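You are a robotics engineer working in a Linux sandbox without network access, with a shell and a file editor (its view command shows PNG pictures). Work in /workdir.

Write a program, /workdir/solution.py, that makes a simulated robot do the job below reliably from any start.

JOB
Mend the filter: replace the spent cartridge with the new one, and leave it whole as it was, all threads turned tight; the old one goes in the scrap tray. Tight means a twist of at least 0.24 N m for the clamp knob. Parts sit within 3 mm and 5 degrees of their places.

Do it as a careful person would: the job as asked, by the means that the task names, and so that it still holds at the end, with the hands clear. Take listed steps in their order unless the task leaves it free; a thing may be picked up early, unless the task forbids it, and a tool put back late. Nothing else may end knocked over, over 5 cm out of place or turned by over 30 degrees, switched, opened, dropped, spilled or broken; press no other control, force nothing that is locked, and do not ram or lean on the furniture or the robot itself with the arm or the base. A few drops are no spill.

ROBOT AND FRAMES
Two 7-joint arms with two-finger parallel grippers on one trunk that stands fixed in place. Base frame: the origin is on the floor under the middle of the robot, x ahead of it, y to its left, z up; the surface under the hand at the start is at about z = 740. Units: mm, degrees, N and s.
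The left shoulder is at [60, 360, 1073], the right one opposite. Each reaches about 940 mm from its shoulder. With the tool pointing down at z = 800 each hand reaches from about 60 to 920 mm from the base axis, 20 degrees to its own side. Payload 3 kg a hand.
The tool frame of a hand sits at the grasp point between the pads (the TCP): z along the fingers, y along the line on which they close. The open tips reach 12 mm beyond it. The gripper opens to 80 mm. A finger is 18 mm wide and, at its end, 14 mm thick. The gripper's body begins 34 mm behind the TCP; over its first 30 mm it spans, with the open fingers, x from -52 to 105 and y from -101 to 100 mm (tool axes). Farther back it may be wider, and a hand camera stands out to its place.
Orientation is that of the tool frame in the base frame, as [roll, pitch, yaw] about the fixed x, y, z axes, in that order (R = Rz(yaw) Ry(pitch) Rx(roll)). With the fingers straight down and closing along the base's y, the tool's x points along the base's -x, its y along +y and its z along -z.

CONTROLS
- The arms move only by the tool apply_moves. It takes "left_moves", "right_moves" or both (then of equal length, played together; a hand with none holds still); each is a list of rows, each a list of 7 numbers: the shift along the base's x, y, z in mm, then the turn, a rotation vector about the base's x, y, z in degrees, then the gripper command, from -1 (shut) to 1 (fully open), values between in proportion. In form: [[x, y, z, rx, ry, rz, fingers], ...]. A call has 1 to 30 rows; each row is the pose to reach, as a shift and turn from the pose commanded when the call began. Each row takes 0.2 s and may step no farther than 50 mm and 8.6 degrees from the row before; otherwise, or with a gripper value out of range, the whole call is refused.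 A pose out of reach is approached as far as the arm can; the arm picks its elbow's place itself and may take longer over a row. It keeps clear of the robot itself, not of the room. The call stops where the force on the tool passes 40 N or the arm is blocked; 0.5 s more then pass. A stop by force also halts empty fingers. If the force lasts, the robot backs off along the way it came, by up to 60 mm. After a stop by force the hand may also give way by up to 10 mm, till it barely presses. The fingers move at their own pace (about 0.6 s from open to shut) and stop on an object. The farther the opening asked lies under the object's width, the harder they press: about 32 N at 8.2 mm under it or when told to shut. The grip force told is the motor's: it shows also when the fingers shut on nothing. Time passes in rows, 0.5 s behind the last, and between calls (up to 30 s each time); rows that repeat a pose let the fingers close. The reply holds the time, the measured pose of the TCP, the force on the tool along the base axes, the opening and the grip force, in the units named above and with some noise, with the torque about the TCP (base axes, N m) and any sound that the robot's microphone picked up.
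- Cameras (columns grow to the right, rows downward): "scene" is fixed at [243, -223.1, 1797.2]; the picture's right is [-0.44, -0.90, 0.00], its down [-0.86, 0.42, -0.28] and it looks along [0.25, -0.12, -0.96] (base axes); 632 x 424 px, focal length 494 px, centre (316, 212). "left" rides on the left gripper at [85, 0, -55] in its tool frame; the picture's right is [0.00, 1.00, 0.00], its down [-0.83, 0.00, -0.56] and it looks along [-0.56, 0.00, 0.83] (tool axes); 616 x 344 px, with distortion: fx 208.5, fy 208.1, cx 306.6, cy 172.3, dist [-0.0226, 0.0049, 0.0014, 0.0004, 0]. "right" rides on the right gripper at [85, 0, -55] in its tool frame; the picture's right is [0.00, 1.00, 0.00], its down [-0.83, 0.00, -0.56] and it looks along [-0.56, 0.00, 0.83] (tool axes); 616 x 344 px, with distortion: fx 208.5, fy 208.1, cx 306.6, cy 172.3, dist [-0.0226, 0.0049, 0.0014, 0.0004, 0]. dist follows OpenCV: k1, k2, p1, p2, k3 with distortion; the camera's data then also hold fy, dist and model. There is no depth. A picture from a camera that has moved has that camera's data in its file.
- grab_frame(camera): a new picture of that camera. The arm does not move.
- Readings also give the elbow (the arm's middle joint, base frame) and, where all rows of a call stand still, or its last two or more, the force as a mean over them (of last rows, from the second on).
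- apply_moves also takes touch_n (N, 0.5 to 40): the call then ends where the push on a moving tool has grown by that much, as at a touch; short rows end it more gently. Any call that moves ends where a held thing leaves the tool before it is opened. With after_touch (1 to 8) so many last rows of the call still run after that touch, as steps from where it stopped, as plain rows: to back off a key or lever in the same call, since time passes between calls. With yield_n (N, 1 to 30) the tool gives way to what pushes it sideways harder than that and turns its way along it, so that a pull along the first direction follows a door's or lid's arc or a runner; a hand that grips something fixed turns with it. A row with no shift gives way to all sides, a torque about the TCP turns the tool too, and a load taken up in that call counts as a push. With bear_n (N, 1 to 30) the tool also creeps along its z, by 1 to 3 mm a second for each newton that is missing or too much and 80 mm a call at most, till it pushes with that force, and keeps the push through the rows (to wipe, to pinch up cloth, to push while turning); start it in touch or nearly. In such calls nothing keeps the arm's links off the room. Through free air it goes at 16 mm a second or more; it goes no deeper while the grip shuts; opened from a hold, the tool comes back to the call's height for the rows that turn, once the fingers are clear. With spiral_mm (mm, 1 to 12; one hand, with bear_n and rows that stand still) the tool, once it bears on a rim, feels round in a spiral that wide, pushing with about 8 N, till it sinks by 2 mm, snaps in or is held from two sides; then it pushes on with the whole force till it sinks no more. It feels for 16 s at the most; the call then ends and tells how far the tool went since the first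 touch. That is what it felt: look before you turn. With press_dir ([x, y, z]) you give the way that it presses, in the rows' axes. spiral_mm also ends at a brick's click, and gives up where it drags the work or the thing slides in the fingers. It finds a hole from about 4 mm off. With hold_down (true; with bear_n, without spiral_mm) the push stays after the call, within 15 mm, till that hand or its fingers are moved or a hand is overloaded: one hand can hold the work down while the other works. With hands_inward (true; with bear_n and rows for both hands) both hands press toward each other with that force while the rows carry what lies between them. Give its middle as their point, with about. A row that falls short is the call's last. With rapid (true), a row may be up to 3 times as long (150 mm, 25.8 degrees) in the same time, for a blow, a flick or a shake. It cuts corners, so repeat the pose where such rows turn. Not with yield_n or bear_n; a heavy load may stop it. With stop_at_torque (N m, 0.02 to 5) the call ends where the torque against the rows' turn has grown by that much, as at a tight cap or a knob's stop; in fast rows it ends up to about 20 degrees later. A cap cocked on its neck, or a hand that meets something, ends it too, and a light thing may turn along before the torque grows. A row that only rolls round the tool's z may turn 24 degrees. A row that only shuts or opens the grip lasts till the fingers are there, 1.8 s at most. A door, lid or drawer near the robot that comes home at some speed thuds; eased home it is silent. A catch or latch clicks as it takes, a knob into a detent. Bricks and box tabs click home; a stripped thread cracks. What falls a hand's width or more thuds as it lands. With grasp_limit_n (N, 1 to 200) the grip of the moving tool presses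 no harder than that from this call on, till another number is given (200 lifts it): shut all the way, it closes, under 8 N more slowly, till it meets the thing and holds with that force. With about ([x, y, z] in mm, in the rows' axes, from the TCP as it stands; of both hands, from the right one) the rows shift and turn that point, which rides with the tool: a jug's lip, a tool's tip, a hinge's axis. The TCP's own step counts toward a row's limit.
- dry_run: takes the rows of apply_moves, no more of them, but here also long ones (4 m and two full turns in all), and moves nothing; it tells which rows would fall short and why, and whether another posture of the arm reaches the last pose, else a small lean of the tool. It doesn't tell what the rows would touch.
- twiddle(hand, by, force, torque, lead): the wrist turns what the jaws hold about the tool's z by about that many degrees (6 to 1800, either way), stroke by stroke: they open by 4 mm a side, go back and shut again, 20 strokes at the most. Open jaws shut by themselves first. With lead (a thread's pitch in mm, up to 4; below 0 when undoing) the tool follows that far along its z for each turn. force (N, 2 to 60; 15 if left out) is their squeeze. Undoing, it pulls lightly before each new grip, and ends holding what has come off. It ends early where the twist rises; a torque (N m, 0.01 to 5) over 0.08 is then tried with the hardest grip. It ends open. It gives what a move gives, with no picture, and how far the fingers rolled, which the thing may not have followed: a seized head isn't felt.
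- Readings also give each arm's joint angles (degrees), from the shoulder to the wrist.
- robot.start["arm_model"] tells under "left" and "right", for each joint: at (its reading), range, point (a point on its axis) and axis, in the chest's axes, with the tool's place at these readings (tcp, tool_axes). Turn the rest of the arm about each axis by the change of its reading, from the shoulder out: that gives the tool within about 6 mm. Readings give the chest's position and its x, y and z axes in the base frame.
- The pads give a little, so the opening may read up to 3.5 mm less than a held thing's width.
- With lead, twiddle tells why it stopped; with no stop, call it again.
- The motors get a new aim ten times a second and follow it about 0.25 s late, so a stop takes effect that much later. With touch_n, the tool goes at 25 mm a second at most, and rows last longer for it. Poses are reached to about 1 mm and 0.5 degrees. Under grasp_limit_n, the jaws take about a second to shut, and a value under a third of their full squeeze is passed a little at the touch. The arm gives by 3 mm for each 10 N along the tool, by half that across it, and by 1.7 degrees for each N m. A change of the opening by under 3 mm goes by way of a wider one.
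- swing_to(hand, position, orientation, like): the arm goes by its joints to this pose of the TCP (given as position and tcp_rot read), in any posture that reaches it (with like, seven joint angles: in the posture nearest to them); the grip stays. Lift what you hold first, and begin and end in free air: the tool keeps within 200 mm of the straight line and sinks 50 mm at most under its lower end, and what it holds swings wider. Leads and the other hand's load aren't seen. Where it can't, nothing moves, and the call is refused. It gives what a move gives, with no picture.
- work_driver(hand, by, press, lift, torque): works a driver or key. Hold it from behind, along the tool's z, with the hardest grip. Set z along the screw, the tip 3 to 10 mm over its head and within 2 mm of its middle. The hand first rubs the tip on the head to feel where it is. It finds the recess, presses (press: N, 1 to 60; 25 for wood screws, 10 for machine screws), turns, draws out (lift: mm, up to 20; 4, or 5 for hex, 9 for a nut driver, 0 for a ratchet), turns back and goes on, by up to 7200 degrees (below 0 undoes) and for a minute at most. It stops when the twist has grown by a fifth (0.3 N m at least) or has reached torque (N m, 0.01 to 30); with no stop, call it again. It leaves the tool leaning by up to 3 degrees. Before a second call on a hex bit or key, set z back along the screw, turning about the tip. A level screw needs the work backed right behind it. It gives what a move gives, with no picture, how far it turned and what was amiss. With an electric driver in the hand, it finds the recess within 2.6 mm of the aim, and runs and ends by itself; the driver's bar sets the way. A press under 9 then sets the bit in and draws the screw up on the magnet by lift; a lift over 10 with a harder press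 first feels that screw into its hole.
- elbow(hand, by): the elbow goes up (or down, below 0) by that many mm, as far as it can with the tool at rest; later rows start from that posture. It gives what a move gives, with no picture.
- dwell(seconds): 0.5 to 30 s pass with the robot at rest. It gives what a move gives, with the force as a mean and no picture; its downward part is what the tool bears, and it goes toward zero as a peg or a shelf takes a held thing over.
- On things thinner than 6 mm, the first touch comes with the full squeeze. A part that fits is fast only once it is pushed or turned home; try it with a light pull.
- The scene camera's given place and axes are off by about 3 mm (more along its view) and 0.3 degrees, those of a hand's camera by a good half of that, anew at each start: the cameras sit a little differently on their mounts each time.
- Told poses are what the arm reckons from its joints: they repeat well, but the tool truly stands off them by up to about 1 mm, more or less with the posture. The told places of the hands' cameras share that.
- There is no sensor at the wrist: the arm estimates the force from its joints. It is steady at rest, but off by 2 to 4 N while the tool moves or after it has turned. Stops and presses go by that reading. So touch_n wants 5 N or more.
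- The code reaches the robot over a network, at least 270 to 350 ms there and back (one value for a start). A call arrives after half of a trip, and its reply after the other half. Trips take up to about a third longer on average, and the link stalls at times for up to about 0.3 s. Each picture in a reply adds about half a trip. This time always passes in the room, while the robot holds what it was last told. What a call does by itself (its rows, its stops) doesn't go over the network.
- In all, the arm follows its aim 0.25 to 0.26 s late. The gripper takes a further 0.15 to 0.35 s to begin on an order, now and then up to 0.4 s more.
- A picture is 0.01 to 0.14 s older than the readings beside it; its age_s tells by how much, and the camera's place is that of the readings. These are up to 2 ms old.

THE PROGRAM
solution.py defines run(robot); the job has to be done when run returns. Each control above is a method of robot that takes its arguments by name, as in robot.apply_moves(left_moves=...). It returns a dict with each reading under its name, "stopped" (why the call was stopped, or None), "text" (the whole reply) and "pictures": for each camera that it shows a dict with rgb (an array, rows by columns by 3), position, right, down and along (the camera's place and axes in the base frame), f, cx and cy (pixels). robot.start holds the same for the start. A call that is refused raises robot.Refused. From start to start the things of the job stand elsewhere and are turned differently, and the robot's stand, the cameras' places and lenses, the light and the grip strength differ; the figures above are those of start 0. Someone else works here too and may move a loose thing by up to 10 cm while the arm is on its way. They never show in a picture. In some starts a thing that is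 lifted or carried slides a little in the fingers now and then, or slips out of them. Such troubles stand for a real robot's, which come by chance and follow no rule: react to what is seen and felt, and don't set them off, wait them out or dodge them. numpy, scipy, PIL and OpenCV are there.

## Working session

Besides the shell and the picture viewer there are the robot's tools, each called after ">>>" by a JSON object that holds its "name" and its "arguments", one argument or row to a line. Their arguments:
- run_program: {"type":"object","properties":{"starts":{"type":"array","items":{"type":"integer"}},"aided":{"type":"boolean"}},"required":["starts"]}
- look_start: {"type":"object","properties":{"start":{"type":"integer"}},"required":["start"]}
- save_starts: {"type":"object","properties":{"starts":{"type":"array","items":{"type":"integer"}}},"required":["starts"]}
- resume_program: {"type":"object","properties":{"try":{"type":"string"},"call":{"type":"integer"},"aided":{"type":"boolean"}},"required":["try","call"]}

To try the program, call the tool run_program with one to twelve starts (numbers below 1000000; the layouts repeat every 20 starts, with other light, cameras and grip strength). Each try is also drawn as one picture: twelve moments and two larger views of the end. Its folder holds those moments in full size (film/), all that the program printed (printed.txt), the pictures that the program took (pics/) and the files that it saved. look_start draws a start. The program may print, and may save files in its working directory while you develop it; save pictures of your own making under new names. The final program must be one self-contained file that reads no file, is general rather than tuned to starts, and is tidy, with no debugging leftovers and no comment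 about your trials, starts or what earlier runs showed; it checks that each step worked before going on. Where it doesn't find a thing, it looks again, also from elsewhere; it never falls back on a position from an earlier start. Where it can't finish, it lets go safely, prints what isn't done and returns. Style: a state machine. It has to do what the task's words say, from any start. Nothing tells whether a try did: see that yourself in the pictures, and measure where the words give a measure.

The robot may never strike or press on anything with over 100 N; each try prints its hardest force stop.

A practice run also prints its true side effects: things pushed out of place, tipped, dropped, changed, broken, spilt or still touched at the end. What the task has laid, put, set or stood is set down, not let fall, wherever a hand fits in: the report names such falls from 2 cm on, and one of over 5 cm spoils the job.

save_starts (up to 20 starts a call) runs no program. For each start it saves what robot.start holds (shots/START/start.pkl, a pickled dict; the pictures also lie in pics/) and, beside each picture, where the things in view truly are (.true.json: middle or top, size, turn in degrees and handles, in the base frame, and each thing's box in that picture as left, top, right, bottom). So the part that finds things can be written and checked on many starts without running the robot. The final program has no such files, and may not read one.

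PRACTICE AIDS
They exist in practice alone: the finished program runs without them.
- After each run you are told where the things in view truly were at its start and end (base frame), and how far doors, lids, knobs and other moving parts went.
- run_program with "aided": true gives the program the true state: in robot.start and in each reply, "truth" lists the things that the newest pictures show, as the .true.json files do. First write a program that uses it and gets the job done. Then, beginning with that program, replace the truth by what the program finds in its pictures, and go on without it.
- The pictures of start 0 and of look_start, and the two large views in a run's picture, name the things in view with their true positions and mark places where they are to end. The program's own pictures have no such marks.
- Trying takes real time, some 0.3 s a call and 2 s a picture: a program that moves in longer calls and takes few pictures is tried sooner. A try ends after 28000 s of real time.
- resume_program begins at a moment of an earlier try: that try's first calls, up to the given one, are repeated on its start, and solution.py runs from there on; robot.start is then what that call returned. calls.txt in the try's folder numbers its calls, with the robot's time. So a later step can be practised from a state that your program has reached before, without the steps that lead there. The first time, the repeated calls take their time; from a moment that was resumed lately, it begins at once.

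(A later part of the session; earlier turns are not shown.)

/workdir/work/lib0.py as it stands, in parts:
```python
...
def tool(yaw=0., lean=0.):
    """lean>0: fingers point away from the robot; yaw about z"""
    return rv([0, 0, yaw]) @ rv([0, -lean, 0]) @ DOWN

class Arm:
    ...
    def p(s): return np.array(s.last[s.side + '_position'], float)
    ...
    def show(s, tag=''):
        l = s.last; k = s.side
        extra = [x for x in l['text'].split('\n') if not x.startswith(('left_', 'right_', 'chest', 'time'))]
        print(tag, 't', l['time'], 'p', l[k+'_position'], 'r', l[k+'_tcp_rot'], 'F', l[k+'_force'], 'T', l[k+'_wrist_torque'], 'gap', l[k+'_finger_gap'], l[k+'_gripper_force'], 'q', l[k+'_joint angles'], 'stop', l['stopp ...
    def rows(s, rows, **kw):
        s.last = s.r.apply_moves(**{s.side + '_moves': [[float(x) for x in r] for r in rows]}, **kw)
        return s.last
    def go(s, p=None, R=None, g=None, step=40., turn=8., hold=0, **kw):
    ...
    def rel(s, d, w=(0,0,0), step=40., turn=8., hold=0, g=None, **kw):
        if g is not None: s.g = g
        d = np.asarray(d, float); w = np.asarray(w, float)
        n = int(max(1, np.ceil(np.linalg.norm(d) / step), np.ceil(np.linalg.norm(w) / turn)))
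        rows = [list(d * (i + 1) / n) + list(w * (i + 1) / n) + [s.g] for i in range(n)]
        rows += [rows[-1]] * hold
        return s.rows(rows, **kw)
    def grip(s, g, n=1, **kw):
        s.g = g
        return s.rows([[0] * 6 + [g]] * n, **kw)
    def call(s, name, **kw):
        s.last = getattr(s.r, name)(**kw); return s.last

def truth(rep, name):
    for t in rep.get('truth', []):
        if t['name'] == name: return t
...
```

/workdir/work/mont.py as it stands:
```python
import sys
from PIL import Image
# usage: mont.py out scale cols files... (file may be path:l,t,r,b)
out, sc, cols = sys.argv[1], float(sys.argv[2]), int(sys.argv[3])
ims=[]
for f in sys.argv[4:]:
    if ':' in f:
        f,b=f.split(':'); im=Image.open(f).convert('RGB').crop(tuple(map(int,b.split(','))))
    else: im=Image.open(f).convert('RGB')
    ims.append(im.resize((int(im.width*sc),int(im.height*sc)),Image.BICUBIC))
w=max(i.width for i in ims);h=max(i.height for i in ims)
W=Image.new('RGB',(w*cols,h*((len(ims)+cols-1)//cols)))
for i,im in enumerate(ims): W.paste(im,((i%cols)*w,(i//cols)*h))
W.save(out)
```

>>> {"name": "resume_program", "arguments": {
  "try": "003_start0",
  "call": 53,
  "aided": true
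}}

```text
start 0: the program ran to its end; ended at 346 s after 62 calls; force stops 0; side effects: none; picture: runs/004_start0/film.png
truly, at the start (base frame, mm): new cartridge middle [441.0, -262.0, 790.0], turned 59.0 degrees; filter housing middle [540.0, -335.0, 837.0], turned -90.0 degrees; clamp knob middle [540.0, -335.0, 916.0], turned -90.0 degrees; scrap tray top [484.0, -460.0, 744.0], turned 63.0 degrees; seal ring middle [480.0, -36.0, 744.0], turned 90.0 degrees; ball washer middle [415.0, -36.0, 745.0], turned 90.0 degrees; brass collar middle [545.0, -36.0, 746.0], turned 90.0 degrees; tap bonnet middle [610.0, -36.0, 755.0], turned 90.0 degrees; seal ring middle [480.0, 22.0, 744.0], turned 90.0 degrees; ball washer middle [415.0, 22.0, 745.0], turned 90.0 degrees; brass collar middle [545.0, 22.0, 746.0], turned 90.0 degrees; tap bonnet middle [610.0, 22.0, 755.0], turned 90.0 degrees; seal ring middle [480.0, 80.0, 744.0], turned 90.0 degrees; ball washer middle [415.0, 80.0, 745.0], turned 90.0 degrees; brass collar middle [545.0, 80.0, 746.0], turned 90.0 degrees; tap bonnet middle [610.0, 80.0, 755.0], turned 90.0 degrees
truly, at the end (base frame, mm): new cartridge middle [441.0, -262.0, 790.0], turned 59.0 degrees; pressure disc middle [400.0, -121.0, 746.0], turned -30.0 degrees; filter housing middle [538.0, -151.0, 807.0], turned -85.0 degrees; clamp knob middle [640.0, -202.0, 751.0], turned 91.0 degrees; spent cartridge middle [484.0, -460.0, 794.0], turned -90.0 degrees; scrap tray top [484.0, -460.0, 744.0], turned 63.0 degrees; scrap tray middle [484.0, -460.0, 757.0], turned -117.0 degrees; ball washer middle [415.0, -36.0, 745.0], turned 90.0 degrees; seal ring middle [480.0, -36.0, 744.0], turned 90.0 degrees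; brass collar middle [545.0, -36.0, 746.0], turned 90.0 degrees; tap bonnet middle [610.0, -36.0, 755.0], turned 90.0 degrees; ball washer middle [415.0, 22.0, 745.0], turned 90.0 degrees; seal ring middle [480.0, 22.0, 744.0], turned 90.0 degrees; brass collar middle [545.0, 22.0, 746.0], turned 90.0 degrees; tap bonnet middle [610.0, 22.0, 755.0], turned 90.0 degrees; ball washer middle [415.0, 80.0, 745.0], turned 90.0 degrees
e tool's z of: [110.0, -220.0]"] []
      {'name': 'spent cartridge', 'centre': [540.0, -335.0, 828.0], 'size': [46.0, 46.0, 100.0], 'yaw': -90.0, 'tilt': 0, 'foot_top_z': [778.0, 878.0]}
lift t 315.5 p [540.2, -334.9, 888.4] r [-179.9, 0.2, 179.7] F [-0.7, 1.3, -0.4] T [0.02, -0.11, -0.02] gap 45.1 32.4 q [-7.4, 6.8, 10.2, 141.3, -2.4, 31.8, 5.1] stop None ["right joints allow a turn about the tool's z of: [110.0, -220.0]"] []
lift t 317.1 p [540.1, -334.9, 892.9] r [-179.9, 0.2, 179.7] F [-0.4, 1.6, -1.0] T [-0.05, -0.02, -0.11] gap 45.1 31.9 q [-7.4, 6.2, 10.2, 141.2, -2.2, 32.5, 4.9] stop None ["right joints allow a turn about the tool's z of: [110.0, -220.0]"] []
lift t 318.7 p [540.1, -335.2, 896.8] r [-179.9, 0.2, 179.7] F [-0.3, 0.7, -1.3] T [-0.06, -0.01, -0.27] gap 45.1 31.9 q [-7.4, 5.6, 10.2, 141.2, -2.0, 33.1, 4.7] stop None ["right joints allow a turn about the tool's z of: [110.0, -210.0]"] []
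      {'name': 'spent cartridge', 'centre': [540.0, -335.0, 840.0], 'size': [46.0, 46.0, 100.0], 'yaw': -90.0, 'tilt': 0, 'foot_top_z': [790.0, 890.0]}
lift t 323.2 p [539.8, -334.7, 1047.2] r [-179.9, 0.2, 179.7] F [-1.1, 1.9, -0.2] T [-0.16, 0.02, -0.23] gap 45.1 32.2 q [-7.0, -10.1, 9.7, 133.7, 1.9, 56.1, 1.8] stop None ["right joints allow a turn about the tool's z of: [120.0, -210.0]"] []
      {'name': 'spent cartridge', 'centre': [539.0, -335.0, 990.0], 'size': [46.0, 46.0, 100.0], 'yaw': -90.0, 'tilt': 0, 'foot_top_z': [940.0, 1040.0]}
      {'name': 'spent cartridge', 'centre': [483.0, -460.0, 993.0], 'size': [46.0, 46.0, 100.0], 'yaw': -90.0, 'tilt': 0, 'foot_top_z': [943.0, 1043.0]}
      {'name': 'spent cartridge', 'centre': [484.0, -461.0, 813.0], 'size': [46.0, 46.0, 100.0], 'yaw': -90.0, 'tilt': 0, 'foot_top_z': [762.0, 863.0]}
down t 332.7 p [484.5, -460.3, 851.2] r [180.0, -0.1, -179.9] F [-0.7, 0.8, -0.1] T [-0.06, 0.01, -0.01] gap 45.1 31.7 q [-12.6, 6.8, -0.7, 149.6, 0.2, 23.7, -13.6] stop stopped in row 11 (right hand): the force on the tool changed by as much as was asked; the commanded pose now lies on the row's line, as far along as the tool got ["right joints allow a turn about the tool's z of: [140.0, -200.0]", "stopped in row 11 (right hand): the force on the tool changed by as much as was asked; the commanded pose now lies on the row's line, as far along as the tool got"] []
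      {'name': 'spent cartridge', 'centre': [484.0, -460.0, 794.0], 'size': [46.0, 46.0, 100.0], 'yaw': -90.0, 'tilt': 0, 'foot_top_z': [744.0, 844.0]}
```

```bash
cd /workdir; cut -c1-200 runs/004_start0/printed.txt;  ls runs/004_start0/pics/*.png | xargs -n1 basename | xargs
```

```text
L t 251.1 p [499.4, -60.0, 1050.3] r [-179.7, -0.1, 89.9] F [3.9, 1.1, 1.7] T [-0.42, -0.23, -0.39] gap 80.0 0.0 q [45.7, 11.5, -2.2, 106.7, 0.6, 62.1, -46.8] stop None ["left joints allow a turn abou
L t 253.2 p [521.1, -169.3, 1019.5] r [179.7, 45.2, 90.3] F [4.8, -1.0, 3.2] T [0.27, -0.17, -0.48] gap 80.0 0.1 q [36.1, 20.0, 11.4, 109.1, 60.2, 29.7, -92.3] stop None ["left joints allow a turn abo
rod top by tips t 267.5 p [540.1, -335.0, 929.0] r [179.9, -0.1, -179.9] F [0.3, -0.1, -0.1] T [-0.02, 0.02, 0.27] gap 0.0 21.8 q [-5.0, 1.5, 7.9, 140.3, -0.1, 38.3, 2.9] stop stopped in row 14 (right
dwell t 269.3 p [540.2, -335.0, 929.0] r [179.9, -0.1, -179.9] F [0.2, 0.3, 0.2] T [-0.05, -0.01, 0.23] gap 0.0 22.5 q [-5.0, 1.5, 7.9, 140.3, -0.1, 38.3, 2.9] stop None [] []
rod top by palm t 278.2 p [540.4, -334.9, 882.6] r [-179.9, 0.2, -180.0] F [0.4, -0.4, -0.4] T [-0.03, 0.01, -0.01] gap 63.8 0.0 q [-4.7, 7.6, 7.5, 141.4, -2.0, 30.9, 4.5] stop stopped in row 15 (righ
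dwell t 280.0 p [540.4, -334.9, 882.6] r [-179.9, 0.2, -180.0] F [0.5, -0.3, -0.8] T [-0.01, -0.03, 0.01] gap 63.8 0.0 q [-4.7, 7.6, 7.5, 141.4, -2.1, 31.0, 4.5] stop None [] []
disc t 282.6 p [539.9, -334.8, 890.7] r [179.8, -0.3, -180.0] F [0.6, -0.3, -1.5] T [-0.13, -0.02, 0.09] gap 63.8 0.1 q [-4.8, 6.6, 7.6, 141.0, -1.3, 32.8, 3.9] stop None ["right joints allow a turn a
grip t 284.5 p [540.1, -334.9, 890.6] r [180.0, 0.1, -180.0] F [0.3, -1.4, -2.1] T [0.1, 0.0, -0.01] gap 39.0 32.5 q [-4.7, 6.5, 7.6, 141.2, -1.6, 32.3, 4.1] stop None ["right joints allow a turn abou
      {'name': 'pressure disc', 'centre': [540.0, -335.0, 884.0], 'size': [40.0, 38.0, 12.0], 'yaw': -90.0, 'tilt': 0, 'foot_top_z': [878.0, 890.0]}
lift t 288.2 p [539.5, -335.0, 951.2] r [180.0, 0.1, -180.0] F [0.0, -1.0, -2.5] T [0.01, -0.05, 0.05] gap 39.0 32.1 q [-4.7, -1.3, 7.7, 139.7, 0.3, 41.5, 2.8] stop None ["right joints allow a turn ab
      {'name': 'pressure disc', 'centre': [539.0, -335.0, 944.0], 'size': [40.0, 38.0, 12.0], 'yaw': -90.0, 'tilt': 0, 'foot_top_z': [938.0, 950.0]}
      {'name': 'spent cartridge', 'centre': [540.0, -335.0, 828.0], 'size': [46.0, 46.0, 100.0], 'yaw': -90.0, 'tilt': 0, 'foot_top_z': [778.0, 878.0]}
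down t 296.3 p [399.8, -120.4, 752.9] r [179.9, 0.3, -119.7] F [-0.6, -0.3, 1.4] T [0.03, -0.07, 0.12] gap 39.0 32.4 q [22.6, 23.7, 7.7, 149.3, -22.0, 7.5, -8.8] stop stopped in row 10 (right hand): t
      {'name': 'pressure disc', 'centre': [400.0, -121.0, 746.0], 'size': [40.0, 38.0, 12.0], 'yaw': -30.0, 'tilt': 0, 'foot_top_z': [740.0, 752.0]}
rod top by palm t 310.3 p [540.2, -334.8, 882.7] r [179.9, -0.1, -179.9] F [-0.2, 1.0, 1.1] T [-0.1, 0.08, -0.07] gap 72.2 0.0 q [-7.5, 7.8, 10.2, 141.1, -2.5, 31.4, 4.7] stop stopped in row 15 (right
off t 311.4 p [540.5, -334.7, 885.0] r [179.9, -0.1, -179.9] F [0.3, 0.2, 1.2] T [-0.08, 0.04, -0.2] gap 72.2 0.1 q [-7.5, 7.4, 10.2, 141.1, -2.4, 31.7, 4.6] stop None ["right joints allow a turn abou
grip t 313.3 p [540.4, -334.7, 885.0] r [-179.9, 0.2, 179.7] F [-0.5, 1.4, 0.5] T [-0.08, -0.04, -0.12] gap 45.1 31.7 q [-7.4, 7.3, 10.1, 141.3, -2.7, 31.4, 5.3] stop None ["right joints allow a turn 
      {'name': 'spent cartridge', 'centre': [540.0, -335.0, 828.0], 'size': [46.0, 46.0, 100.0], 'yaw': -90.0, 'tilt': 0, 'foot_top_z': [778.0, 878.0]}
lift t 315.5 p [540.2, -334.9, 888.4] r [-179.9, 0.2, 179.7] F [-0.7, 1.3, -0.4] T [0.02, -0.11, -0.02] gap 45.1 32.4 q [-7.4, 6.8, 10.2, 141.3, -2.4, 31.8, 5.1] stop None ["right joints allow a turn 
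lift t 317.1 p [540.1, -334.9, 892.9] r [-179.9, 0.2, 179.7] F [-0.4, 1.6, -1.0] T [-0.05, -0.02, -0.11] gap 45.1 31.9 q [-7.4, 6.2, 10.2, 141.2, -2.2, 32.5, 4.9] stop None ["right joints allow a turn
lift t 318.7 p [540.1, -335.2, 896.8] r [-179.9, 0.2, 179.7] F [-0.3, 0.7, -1.3] T [-0.06, -0.01, -0.27] gap 45.1 31.9 q [-7.4, 5.6, 10.2, 141.2, -2.0, 33.1, 4.7] stop None ["right joints allow a turn
      {'name': 'spent cartridge', 'centre': [540.0, -335.0, 840.0], 'size': [46.0, 46.0, 100.0], 'yaw': -90.0, 'tilt': 0, 'foot_top_z': [790.0, 890.0]}
lift t 323.2 p [539.8, -334.7, 1047.2] r [-179.9, 0.2, 179.7] F [-1.1, 1.9, -0.2] T [-0.16, 0.02, -0.23] gap 45.1 32.2 q [-7.0, -10.1, 9.7, 133.7, 1.9, 56.1, 1.8] stop None ["right joints allow a turn
      {'name': 'spent cartridge', 'centre': [539.0, -335.0, 990.0], 'size': [46.0, 46.0, 100.0], 'yaw': -90.0, 'tilt': 0, 'foot_top_z': [940.0, 1040.0]}
      {'name': 'spent cartridge', 'centre': [483.0, -460.0, 993.0], 'size': [46.0, 46.0, 100.0], 'yaw': -90.0, 'tilt': 0, 'foot_top_z': [943.0, 1043.0]}
      {'name': 'spent cartridge', 'centre': [484.0, -461.0, 813.0], 'size': [46.0, 46.0, 100.0], 'yaw': -90.0, 'tilt': 0, 'foot_top_z': [762.0, 863.0]}
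down t 332.7 p [484.5, -460.3, 851.2] r [180.0, -0.1, -179.9] F [-0.7, 0.8, -0.1] T [-0.06, 0.01, -0.01] gap 45.1 31.7 q [-12.6, 6.8, -0.7, 149.6, 0.2, 23.7, -13.6] stop stopped in row 11 (right hand)
      {'name': 'spent cartridge', 'centre': [484.0, -460.0, 794.0], 'size': [46.0, 46.0, 100.0], 'yaw': -90.0, 'tilt': 0, 'foot_top_z': [744.0, 844.0]}
070_left.png 085_right.png 090_right.png 092_right.png 099_right.png 102_right.png 108_right.png 113_right.png 115_right.png 117_right.png 119_right.png 124_right.png 126_right.png 128_right.png 131_right.png 133_right.png
```

```bash
cd /workdir; P=runs/004_start0/pics; python3 work/mont.py work/m.png 1.0 3 $P/070_left.png $P/090_right.png $P/092_right.png $P/099_right.png $P/102_right.png $P/108_right.png $P/115_right.png $P/119_right.png $P/126_right.png $P/128_right.png $P/131_right.png $P/133_right.png
```

```text
(no output)
```

View /workdir/work/m.png

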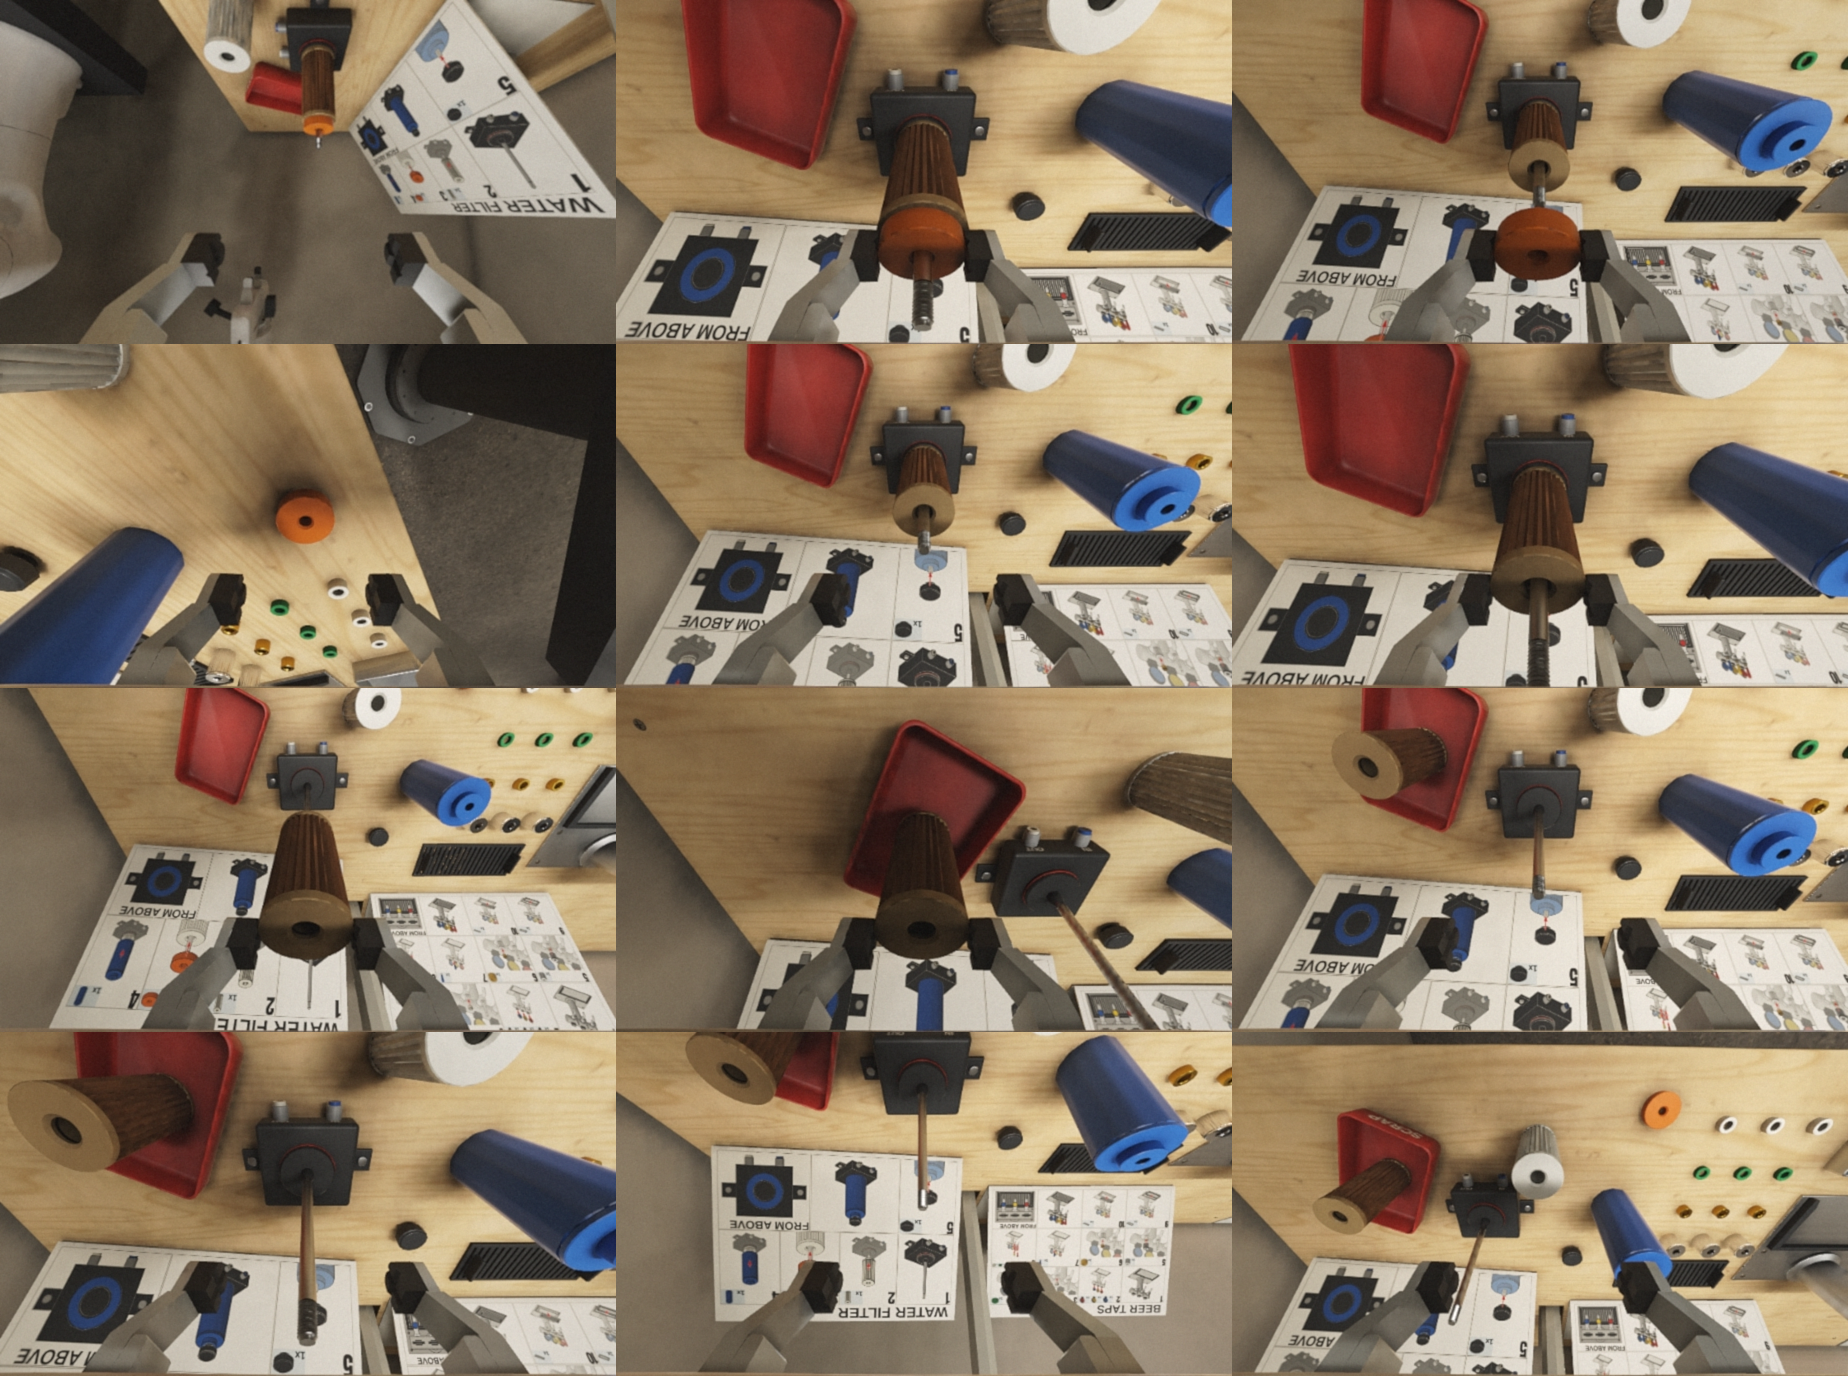

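```bash
cd /workdir; cat runs/004_start0/calls.txt | tail -2; cat > work/e4.py <<'EOF'
def run(robot):
    robot.start = robot.dwell(seconds=0.5)
    a = Arm(robot, 'right'); l = Arm(robot, 'left')
    def pic(c='right', *names):
        f = robot.grab_frame(camera=c)
        for n in names: print('     ', truth(f, n))
        return f
    def exact(p, R, **kw):
        a.go(p, R, **kw); a.go(p, R)
    exact([441, -262, 847], tool(), g=0.8)
    a.grip(-1); a.show('grip'); pic('right', 'new cartridge')
    a.rel([0, 0, 190], step=20); pic('right', 'new cartridge')
    exact([540, -335, 1032], tool()); a.show('over'); pic('right', 'new cartridge')
    a.rel([0, 0, -140], step=5, touch_n=6); a.show('down')
    a.rel([0, 0, -15], step=1, touch_n=6); a.show('down'); pic('right', 'new cartridge')
    a.grip(0.8); a.rel([0,0,70]); pic('right', 'new cartridge')
    a.go([400, -121, 950], tool(0))
    exact([400, -121, 820], tool(0)); pic('right', 'pressure disc')
    exact([400, -121, 754], tool(0), g=0.5)
    a.grip(-1); a.show('grip'); pic('right', 'pressure disc')
    a.rel([0, 0, 190], step=30)
    exact([540, -335, 938], tool()); a.show('over'); pic('right', 'pressure disc')
    a.rel([0, 0, -55], step=2, touch_n=6); a.show('down'); pic('right', 'pressure disc')
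    if a.p[2] > 900:
        a.rows([[0,0,0,0,0,0,-1]]*3, bear_n=6, spiral_mm=4); a.show('spiral')
        a.rel([0, 0, -55], step=2, touch_n=6); a.show('down'); pic('right', 'pressure disc')
    a.grip(1); a.rel([0,0,60]); pic('right', 'pressure disc')
    a.go([538, -151, 950], tool()); pic('right', 'filter housing')
    exact([538, -151, 855], tool())
    a.grip(-1); a.show('grip'); pic('right', 'filter housing')
    a.rel([0, 0, 195], step=30)
    exact([540, -335, 1045], tool()); a.show('over'); pic('right', 'filter housing')
    a.rel([0, 0, -120], step=5, touch_n=6); a.show('down')
    a.rel([0, 0, -50], step=2, touch_n=6); a.show('down'); pic('right', 'filter housing')
    if a.p[2] > 888:
        a.rows([[0,0,0,0,0,0,-1]]*3, bear_n=6, spiral_mm=4); a.show('spiral')
        a.rel([0, 0, -55], step=2, touch_n=6); a.show('down'); pic('right', 'filter housing')
    a.grip(1); a.rel([0,0,60]); pic('right', 'filter housing')
    a.go([640, -202, 950], tool()); 
    a.go([640, -202, 820], tool()); pic('right', 'clamp knob')
    exact([640, -202, 756], tool(), g=0.5)
    a.grip(-1); a.show('grip'); pic('right', 'clamp knob')
    a.rel([0, 0, 195], step=30)
    exact([540, -335, 942], tool()); a.show('over'); pic('right', 'clamp knob')
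    a.rel([0, 0, -20], step=1, touch_n=6); a.show('down'); pic('right', 'clamp knob')
    a.rows([[0,0,0,0,0,0,-1]]*3, bear_n=6, spiral_mm=3); a.show('spiral'); pic('right', 'clamp knob')
    for i in range(3):
        a.call('twiddle', hand='right', by=1440, force=30, torque=0.4, lead=1.25); a.show('tw')
        pic('right', 'clamp knob')
        if a.last['stopped']: break
    a.rel([0,0,60])
EOF
cat work/lib0.py work/e4.py > solution.py
```

```text
114 344.9 s apply_moves
115 345.2 s grab_frame
```

>>> {"name": "resume_program", "arguments": {
  "try": "004_start0",
  "call": 114,
  "aided": true
}}

```text
start 0: the program ran to its end; ended at 628 s after 71 calls; force stops 0; side effects: none; picture: runs/005_start0/film.png
truly, at the start (base frame, mm): new cartridge middle [441.0, -262.0, 790.0], turned 59.0 degrees; filter housing middle [540.0, -335.0, 837.0], turned -90.0 degrees; clamp knob middle [540.0, -335.0, 916.0], turned -90.0 degrees; scrap tray top [484.0, -460.0, 744.0], turned 63.0 degrees; seal ring middle [480.0, -36.0, 744.0], turned 90.0 degrees; ball washer middle [415.0, -36.0, 745.0], turned 90.0 degrees; brass collar middle [545.0, -36.0, 746.0], turned 90.0 degrees; tap bonnet middle [610.0, -36.0, 755.0], turned 90.0 degrees; seal ring middle [480.0, 22.0, 744.0], turned 90.0 degrees; ball washer middle [415.0, 22.0, 745.0], turned 90.0 degrees; brass collar middle [545.0, 22.0, 746.0], turned 90.0 degrees; tap bonnet middle [610.0, 22.0, 755.0], turned 90.0 degrees; seal ring middle [480.0, 80.0, 744.0], turned 90.0 degrees; ball washer middle [415.0, 80.0, 745.0], turned 90.0 degrees; brass collar middle [545.0, 80.0, 746.0], turned 90.0 degrees; tap bonnet middle [610.0, 80.0, 755.0], turned 90.0 degrees
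truly, at the end (base frame, mm): new cartridge middle [540.0, -335.0, 828.0], turned 59.0 degrees; filter housing middle [540.0, -335.0, 837.0], turned -85.0 degrees; clamp knob middle [540.0, -335.0, 916.0], turned 59.0 degrees; spent cartridge middle [484.0, -460.0, 794.0], turned -90.0 degrees; scrap tray top [484.0, -460.0, 744.0], turned 63.0 degrees; scrap tray middle [484.0, -460.0, 757.0], turned -117.0 degrees; water filter leaflet middle [773.0, -481.0, 873.0], turned -95.0 degrees; brass collar middle [545.0, -36.0, 746.0], turned 90.0 degrees; tap bonnet middle [610.0, -36.0, 755.0], turned 90.0 degrees; seal ring middle [480.0, -36.0, 744.0], turned 90.0 degrees; ball washer middle [415.0, -36.0, 745.0], turned 90.0 degrees; drip tray middle [434.0, 243.0, 752.0], turned -93.0 degrees; brass collar middle [545.0, 22.0, 746.0], turned 90.0 degrees; tap bonnet middle [610.0, 22.0, 755.0], turned 90.0 degrees; seal ring middle [480.0, 22.0, 744.0], turned 90.0 degrees; drip grille middle [702.0, -3.0, 751.0], turned -90.0 degrees
-0.07, 0.26, 0.03] gap 35.4 32.2 q [-1.5, 1.6, 4.6, 140.4, -0.3, 38.0, 3.1] stop stopped in row 17 (right hand): the force on the tool changed by as much as was asked; the commanded pose now lies on the row's line, as far along as the tool got ["right joints allow a turn about the tool's z of: [110.0, -210.0]", "stopped in row 17 (right hand): the force on the tool changed by as much as was asked; the commanded pose now lies on the row's line, as far along as the tool got"] []
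      {'name': 'clamp knob', 'centre': [540.0, -335.0, 923.0], 'size': [36.0, 34.0, 22.0], 'yaw': 92.0, 'tilt': 0, 'foot_top_z': [912.0, 934.0]}
spiral t 455.0 p [540.0, -334.5, 928.3] r [-180.0, 0.4, -179.2] F [-0.4, 0.9, -0.9] T [0.03, -0.08, -0.08] gap 35.4 31.7 q [-1.5, 1.4, 4.5, 140.7, -0.2, 37.5, 2.4] stop stopped in row 3 (right hand): it sank and bears again, or is held from two sides; the commanded pose is now the measured one ["right joints allow a turn about the tool's z of: [110.0, -210.0]", 'the right tool went since the first touch: [0.0, 0.0, 0.0]', 'stopped in row 3 (right hand): it sank and bears again, or is held from two sides; the commanded pose is now the measured one'] []
      {'name': 'clamp knob', 'centre': [540.0, -335.0, 923.0], 'size': [36.0, 34.0, 22.0], 'yaw': 92.0, 'tilt': 0, 'foot_top_z': [912.0, 934.0]}
tw t 521.1 p [539.9, -335.1, 924.3] r [-179.5, 0.3, 90.4] F [-3.5, 2.1, -2.5] T [0.02, 0.1, 0.1] gap 54.2 0.0 q [2.7, 2.2, 0.3, 140.2, -0.5, 38.2, 93.0] stop None ['fingers rolled: 990.0', 'strokes: 7'] []
      {'name': 'clamp knob', 'centre': [540.0, -335.0, 920.0], 'size': [36.0, 34.0, 22.0], 'yaw': -177.0, 'tilt': 0, 'foot_top_z': [909.0, 931.0]}
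tw t 586.1 p [540.2, -334.3, 921.3] r [-179.5, 0.1, 90.4] F [-2.5, 1.5, 0.1] T [0.06, 0.24, 0.16] gap 54.2 0.1 q [3.6, 2.6, -0.5, 140.2, -0.1, 37.7, 92.8] stop None ['fingers rolled: 900.0', 'strokes: 6'] []
      {'name': 'clamp knob', 'centre': [540.0, -335.0, 917.0], 'size': [36.0, 34.0, 22.0], 'yaw': 4.0, 'tilt': 0, 'foot_top_z': [906.0, 928.0]}
tw t 625.3 p [540.2, -334.3, 920.3] r [180.0, -0.7, 168.0] F [-0.6, -0.3, 0.3] T [-0.03, 0.04, 0.03] gap 53.9 0.0 q [1.6, 2.8, 1.4, 140.1, 0.2, 37.8, 14.8] stop the twist at the wrist rose to the torque asked for ['fingers rolled: 313.0', 'strokes: 4', 'stopped: the twist at the wrist rose to the torque asked for'] []
      {'name': 'clamp knob', 'centre': [540.0, -335.0, 916.0], 'size': [36.0, 34.0, 22.0], 'yaw': 59.0, 'tilt': 0, 'foot_top_z': [905.0, 927.0]}
```

```bash
cd /workdir; sed -E 's/q \[[^]]*\]//; s/"right joints allow[^"]*"//; s/the commanded pose now.*//' runs/005_start0/printed.txt | cut -c1-420;  ls runs/005_start0/pics/*.png | xargs -n1 basename | xargs
```

```text
grip t 350.9 p [441.3, -262.6, 846.9] r [179.9, 0.0, -180.0] F [-1.2, 0.2, -0.8] T [-0.04, -0.17, -0.04] gap 45.0 32.2  stop None [] []
      {'name': 'new cartridge', 'centre': [441.0, -263.0, 790.0], 'size': [46.0, 46.0, 100.0], 'yaw': 59.0, 'tilt': 0, 'foot_top_z': [740.0, 840.0]}
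      {'name': 'new cartridge', 'centre': [441.0, -263.0, 980.0], 'size': [46.0, 46.0, 100.0], 'yaw': 59.0, 'tilt': 0, 'foot_top_z': [929.0, 1030.0]}
over t 357.3 p [540.2, -335.4, 1031.2] r [179.9, 0.0, 179.9] F [-1.3, 0.2, -0.6] T [0.05, -0.21, -0.13] gap 45.0 32.0  stop None [] []
      {'name': 'new cartridge', 'centre': [540.0, -336.0, 974.0], 'size': [46.0, 46.0, 100.0], 'yaw': 59.0, 'tilt': 0, 'foot_top_z': [924.0, 1024.0]}
down t 364.3 p [539.9, -334.8, 891.8] r [179.9, 0.0, -180.0] F [-0.6, 0.5, 0.9] T [-0.06, -0.05, -0.01] gap 45.0 32.2  stop None [] []
down t 367.3 p [540.0, -335.1, 885.1] r [179.9, 0.0, -180.0] F [1.0, 0.1, -0.9] T [-0.04, -0.05, 0.11] gap 45.0 32.6  stop stopped in row 11 (right hand): the force on the tool changed by as much as was asked; 
      {'name': 'new cartridge', 'centre': [540.0, -335.0, 828.0], 'size': [46.0, 46.0, 100.0], 'yaw': 59.0, 'tilt': 0, 'foot_top_z': [778.0, 878.0]}
      {'name': 'new cartridge', 'centre': [540.0, -335.0, 828.0], 'size': [46.0, 46.0, 100.0], 'yaw': 59.0, 'tilt': 0, 'foot_top_z': [778.0, 878.0]}
      {'name': 'pressure disc', 'centre': [400.0, -121.0, 746.0], 'size': [40.0, 38.0, 12.0], 'yaw': -30.0, 'tilt': 0, 'foot_top_z': [740.0, 752.0]}
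grip t 380.8 p [401.0, -120.9, 754.0] r [-179.9, 0.0, 180.0] F [0.7, 0.1, -0.9] T [0.03, 0.12, 0.06] gap 38.2 31.7  stop None [] []
      {'name': 'pressure disc', 'centre': [400.0, -121.0, 746.0], 'size': [40.0, 38.0, 12.0], 'yaw': -30.0, 'tilt': 0, 'foot_top_z': [740.0, 752.0]}
over t 386.7 p [540.6, -335.0, 938.0] r [179.7, 0.2, -180.0] F [1.5, -0.3, -1.1] T [-0.06, 0.09, 0.09] gap 38.2 31.7  stop None [] []
      {'name': 'pressure disc', 'centre': [540.0, -335.0, 930.0], 'size': [40.0, 38.0, 12.0], 'yaw': -30.0, 'tilt': 1, 'foot_top_z': [924.0, 936.0]}
down t 393.1 p [540.5, -334.8, 892.3] r [179.7, 0.2, -180.0] F [-0.2, 0.0, -0.3] T [0.09, -0.03, -0.09] gap 38.2 31.3  stop stopped in row 25 (right hand): the force on the tool changed by as much as was asked; 
      {'name': 'pressure disc', 'centre': [540.0, -335.0, 884.0], 'size': [40.0, 38.0, 12.0], 'yaw': -30.0, 'tilt': 1, 'foot_top_z': [878.0, 890.0]}
      {'name': 'pressure disc', 'centre': [540.0, -335.0, 884.0], 'size': [40.0, 38.0, 12.0], 'yaw': -30.0, 'tilt': 0, 'foot_top_z': [878.0, 890.0]}
      {'name': 'filter housing', 'centre': [538.0, -151.0, 807.0], 'size': [60.0, 58.0, 135.0], 'yaw': -85.0, 'tilt': 0, 'foot_top_z': [740.0, 875.0]}
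grip t 404.0 p [537.6, -151.2, 855.3] r [-179.8, 0.1, 179.8] F [0.5, 0.2, 0.1] T [0.02, 0.02, -0.02] gap 59.0 31.9  stop None [] []
      {'name': 'filter housing', 'centre': [538.0, -152.0, 807.0], 'size': [60.0, 58.0, 135.0], 'yaw': -85.0, 'tilt': 0, 'foot_top_z': [740.0, 875.0]}
over t 409.6 p [540.7, -335.0, 1044.5] r [-179.9, -0.4, -179.7] F [-0.5, -0.2, -2.4] T [-0.06, -0.18, -0.02] gap 59.0 31.9  stop None [] []
      {'name': 'filter housing', 'centre': [540.0, -335.0, 997.0], 'size': [60.0, 58.0, 135.0], 'yaw': -85.0, 'tilt': 1, 'foot_top_z': [929.0, 1064.0]}
down t 415.7 p [540.7, -335.3, 924.5] r [-179.9, -0.3, -179.7] F [0.0, -1.7, 0.3] T [0.27, 0.04, 0.09] gap 59.0 32.2  stop None [] []
down t 421.0 p [540.6, -334.8, 885.5] r [-179.9, -0.3, -179.7] F [-0.4, 0.9, 0.4] T [-0.2, -0.09, -0.03] gap 59.0 32.0  stop stopped in row 22 (right hand): the force on the tool changed by as much as was asked; 
      {'name': 'filter housing', 'centre': [540.0, -335.0, 838.0], 'size': [60.0, 58.0, 135.0], 'yaw': -85.0, 'tilt': 0, 'foot_top_z': [770.0, 905.0]}
      {'name': 'filter housing', 'centre': [540.0, -335.0, 837.0], 'size': [60.0, 58.0, 135.0], 'yaw': -85.0, 'tilt': 0, 'foot_top_z': [770.0, 905.0]}
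      {'name': 'clamp knob', 'centre': [640.0, -202.0, 751.0], 'size': [36.0, 34.0, 22.0], 'yaw': 91.0, 'tilt': 0, 'foot_top_z': [740.0, 762.0]}
grip t 433.5 p [640.0, -201.3, 755.9] r [-179.9, -0.1, 179.7] F [0.5, 0.8, -1.4] T [-0.1, 0.05, -0.03] gap 35.4 31.4  stop None [] []
      {'name': 'clamp knob', 'centre': [640.0, -202.0, 751.0], 'size': [36.0, 34.0, 22.0], 'yaw': 91.0, 'tilt': 0, 'foot_top_z': [740.0, 762.0]}
over t 439.1 p [540.8, -334.5, 941.6] r [-179.9, 0.1, -179.8] F [0.6, 1.8, -0.3] T [-0.17, 0.0, -0.04] gap 35.4 31.9  stop None [] []
      {'name': 'clamp knob', 'centre': [541.0, -335.0, 937.0], 'size': [36.0, 34.0, 22.0], 'yaw': 92.0, 'tilt': 0, 'foot_top_z': [926.0, 948.0]}
down t 443.7 p [540.0, -334.5, 928.3] r [-180.0, 0.0, -179.8] F [0.1, -0.2, 0.8] T [-0.07, 0.26, 0.03] gap 35.4 32.2  stop stopped in row 17 (right hand): the force on the tool changed by as much as was asked; 
      {'name': 'clamp knob', 'centre': [540.0, -335.0, 923.0], 'size': [36.0, 34.0, 22.0], 'yaw': 92.0, 'tilt': 0, 'foot_top_z': [912.0, 934.0]}
spiral t 455.0 p [540.0, -334.5, 928.3] r [-180.0, 0.4, -179.2] F [-0.4, 0.9, -0.9] T [0.03, -0.08, -0.08] gap 35.4 31.7  stop stopped in row 3 (right hand): it sank and bears again, or is held from two sides; the commanded pose is now the measured one [, 'the right tool went since the first touch: [0.0, 0.0, 0.0]', 'stopped in row 3 (right hand): it sank and bears again, or is held from two sides; the commanded pose
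      {'name': 'clamp knob', 'centre': [540.0, -335.0, 923.0], 'size': [36.0, 34.0, 22.0], 'yaw': 92.0, 'tilt': 0, 'foot_top_z': [912.0, 934.0]}
tw t 521.1 p [539.9, -335.1, 924.3] r [-179.5, 0.3, 90.4] F [-3.5, 2.1, -2.5] T [0.02, 0.1, 0.1] gap 54.2 0.0  stop None ['fingers rolled: 990.0', 'strokes: 7'] []
      {'name': 'clamp knob', 'centre': [540.0, -335.0, 920.0], 'size': [36.0, 34.0, 22.0], 'yaw': -177.0, 'tilt': 0, 'foot_top_z': [909.0, 931.0]}
tw t 586.1 p [540.2, -334.3, 921.3] r [-179.5, 0.1, 90.4] F [-2.5, 1.5, 0.1] T [0.06, 0.24, 0.16] gap 54.2 0.1  stop None ['fingers rolled: 900.0', 'strokes: 6'] []
      {'name': 'clamp knob', 'centre': [540.0, -335.0, 917.0], 'size': [36.0, 34.0, 22.0], 'yaw': 4.0, 'tilt': 0, 'foot_top_z': [906.0, 928.0]}
tw t 625.3 p [540.2, -334.3, 920.3] r [180.0, -0.7, 168.0] F [-0.6, -0.3, 0.3] T [-0.03, 0.04, 0.03] gap 53.9 0.0  stop the twist at the wrist rose to the torque asked for ['fingers rolled: 313.0', 'strokes: 4', 'stopped: the twist at the wrist rose to the torque asked for'] []
      {'name': 'clamp knob', 'centre': [540.0, -335.0, 916.0], 'size': [36.0, 34.0, 22.0], 'yaw': 59.0, 'tilt': 0, 'foot_top_z': [905.0, 927.0]}
139_right.png 141_right.png 144_right.png 148_right.png 151_right.png 155_right.png 159_right.png 164_right.png 166_right.png 169_right.png 171_right.png 176_right.png 180_right.png 183_right.png 186_right.png 190_right.png 194_right.png 198_right.png 200_right.png 203_right.png 206_right.png 209_right.png 212_right.png
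```

```bash
cd /workdir; cat > work/e5.py <<'EOF'
def run(robot):
    a = Arm(robot, 'right'); l = Arm(robot, 'left')
    k = np.array(truth(robot.start, 'clamp knob')['centre'])
    def exact(p, R, **kw):
        a.go(p, R, **kw); a.go(p, R)
    def tq(tag, n=6, sec=0.5):
        T = [a.call('dwell', seconds=sec)['right_wrist_torque'][2] for i in range(n)]
        t = truth(a.last, 'clamp knob')
        print(tag, 'yaw', a.last['right_tcp_rot'][2], 'knob', t and t['yaw'], 'Tz %.3f sd %.3f' % (np.mean(T), np.std(T)), a.gap, a.F)
    l.go([400, 300, 1150])
    a.go([k[0], k[1], 1000], tool()); robot.grab_frame(camera='right')
    exact([k[0], k[1], 921], tool(), g=0.4)
    tq('open', 10); tq('open long', 5, 3.0)
    a.grip(-1); tq('shut')
    for i in range(8):
        a.rel([0,0,0],[0,0,3]); tq('undo', 3)
    a.rel([0,0,0],[0,0,40]); tq('undo')
    a.rel([0,0,0],[0,0,-30]); tq('do')
    for i in range(25):
        a.rel([0,0,0],[0,0,-3]); 
        if 'sound' in a.last['text'] or a.last['stopped']: a.show('!!')
        tq('do', 3)
    a.grip(0.4); tq('open')
EOF
cat work/lib0.py work/e5.py > solution.py
```

```text
(no output)
```

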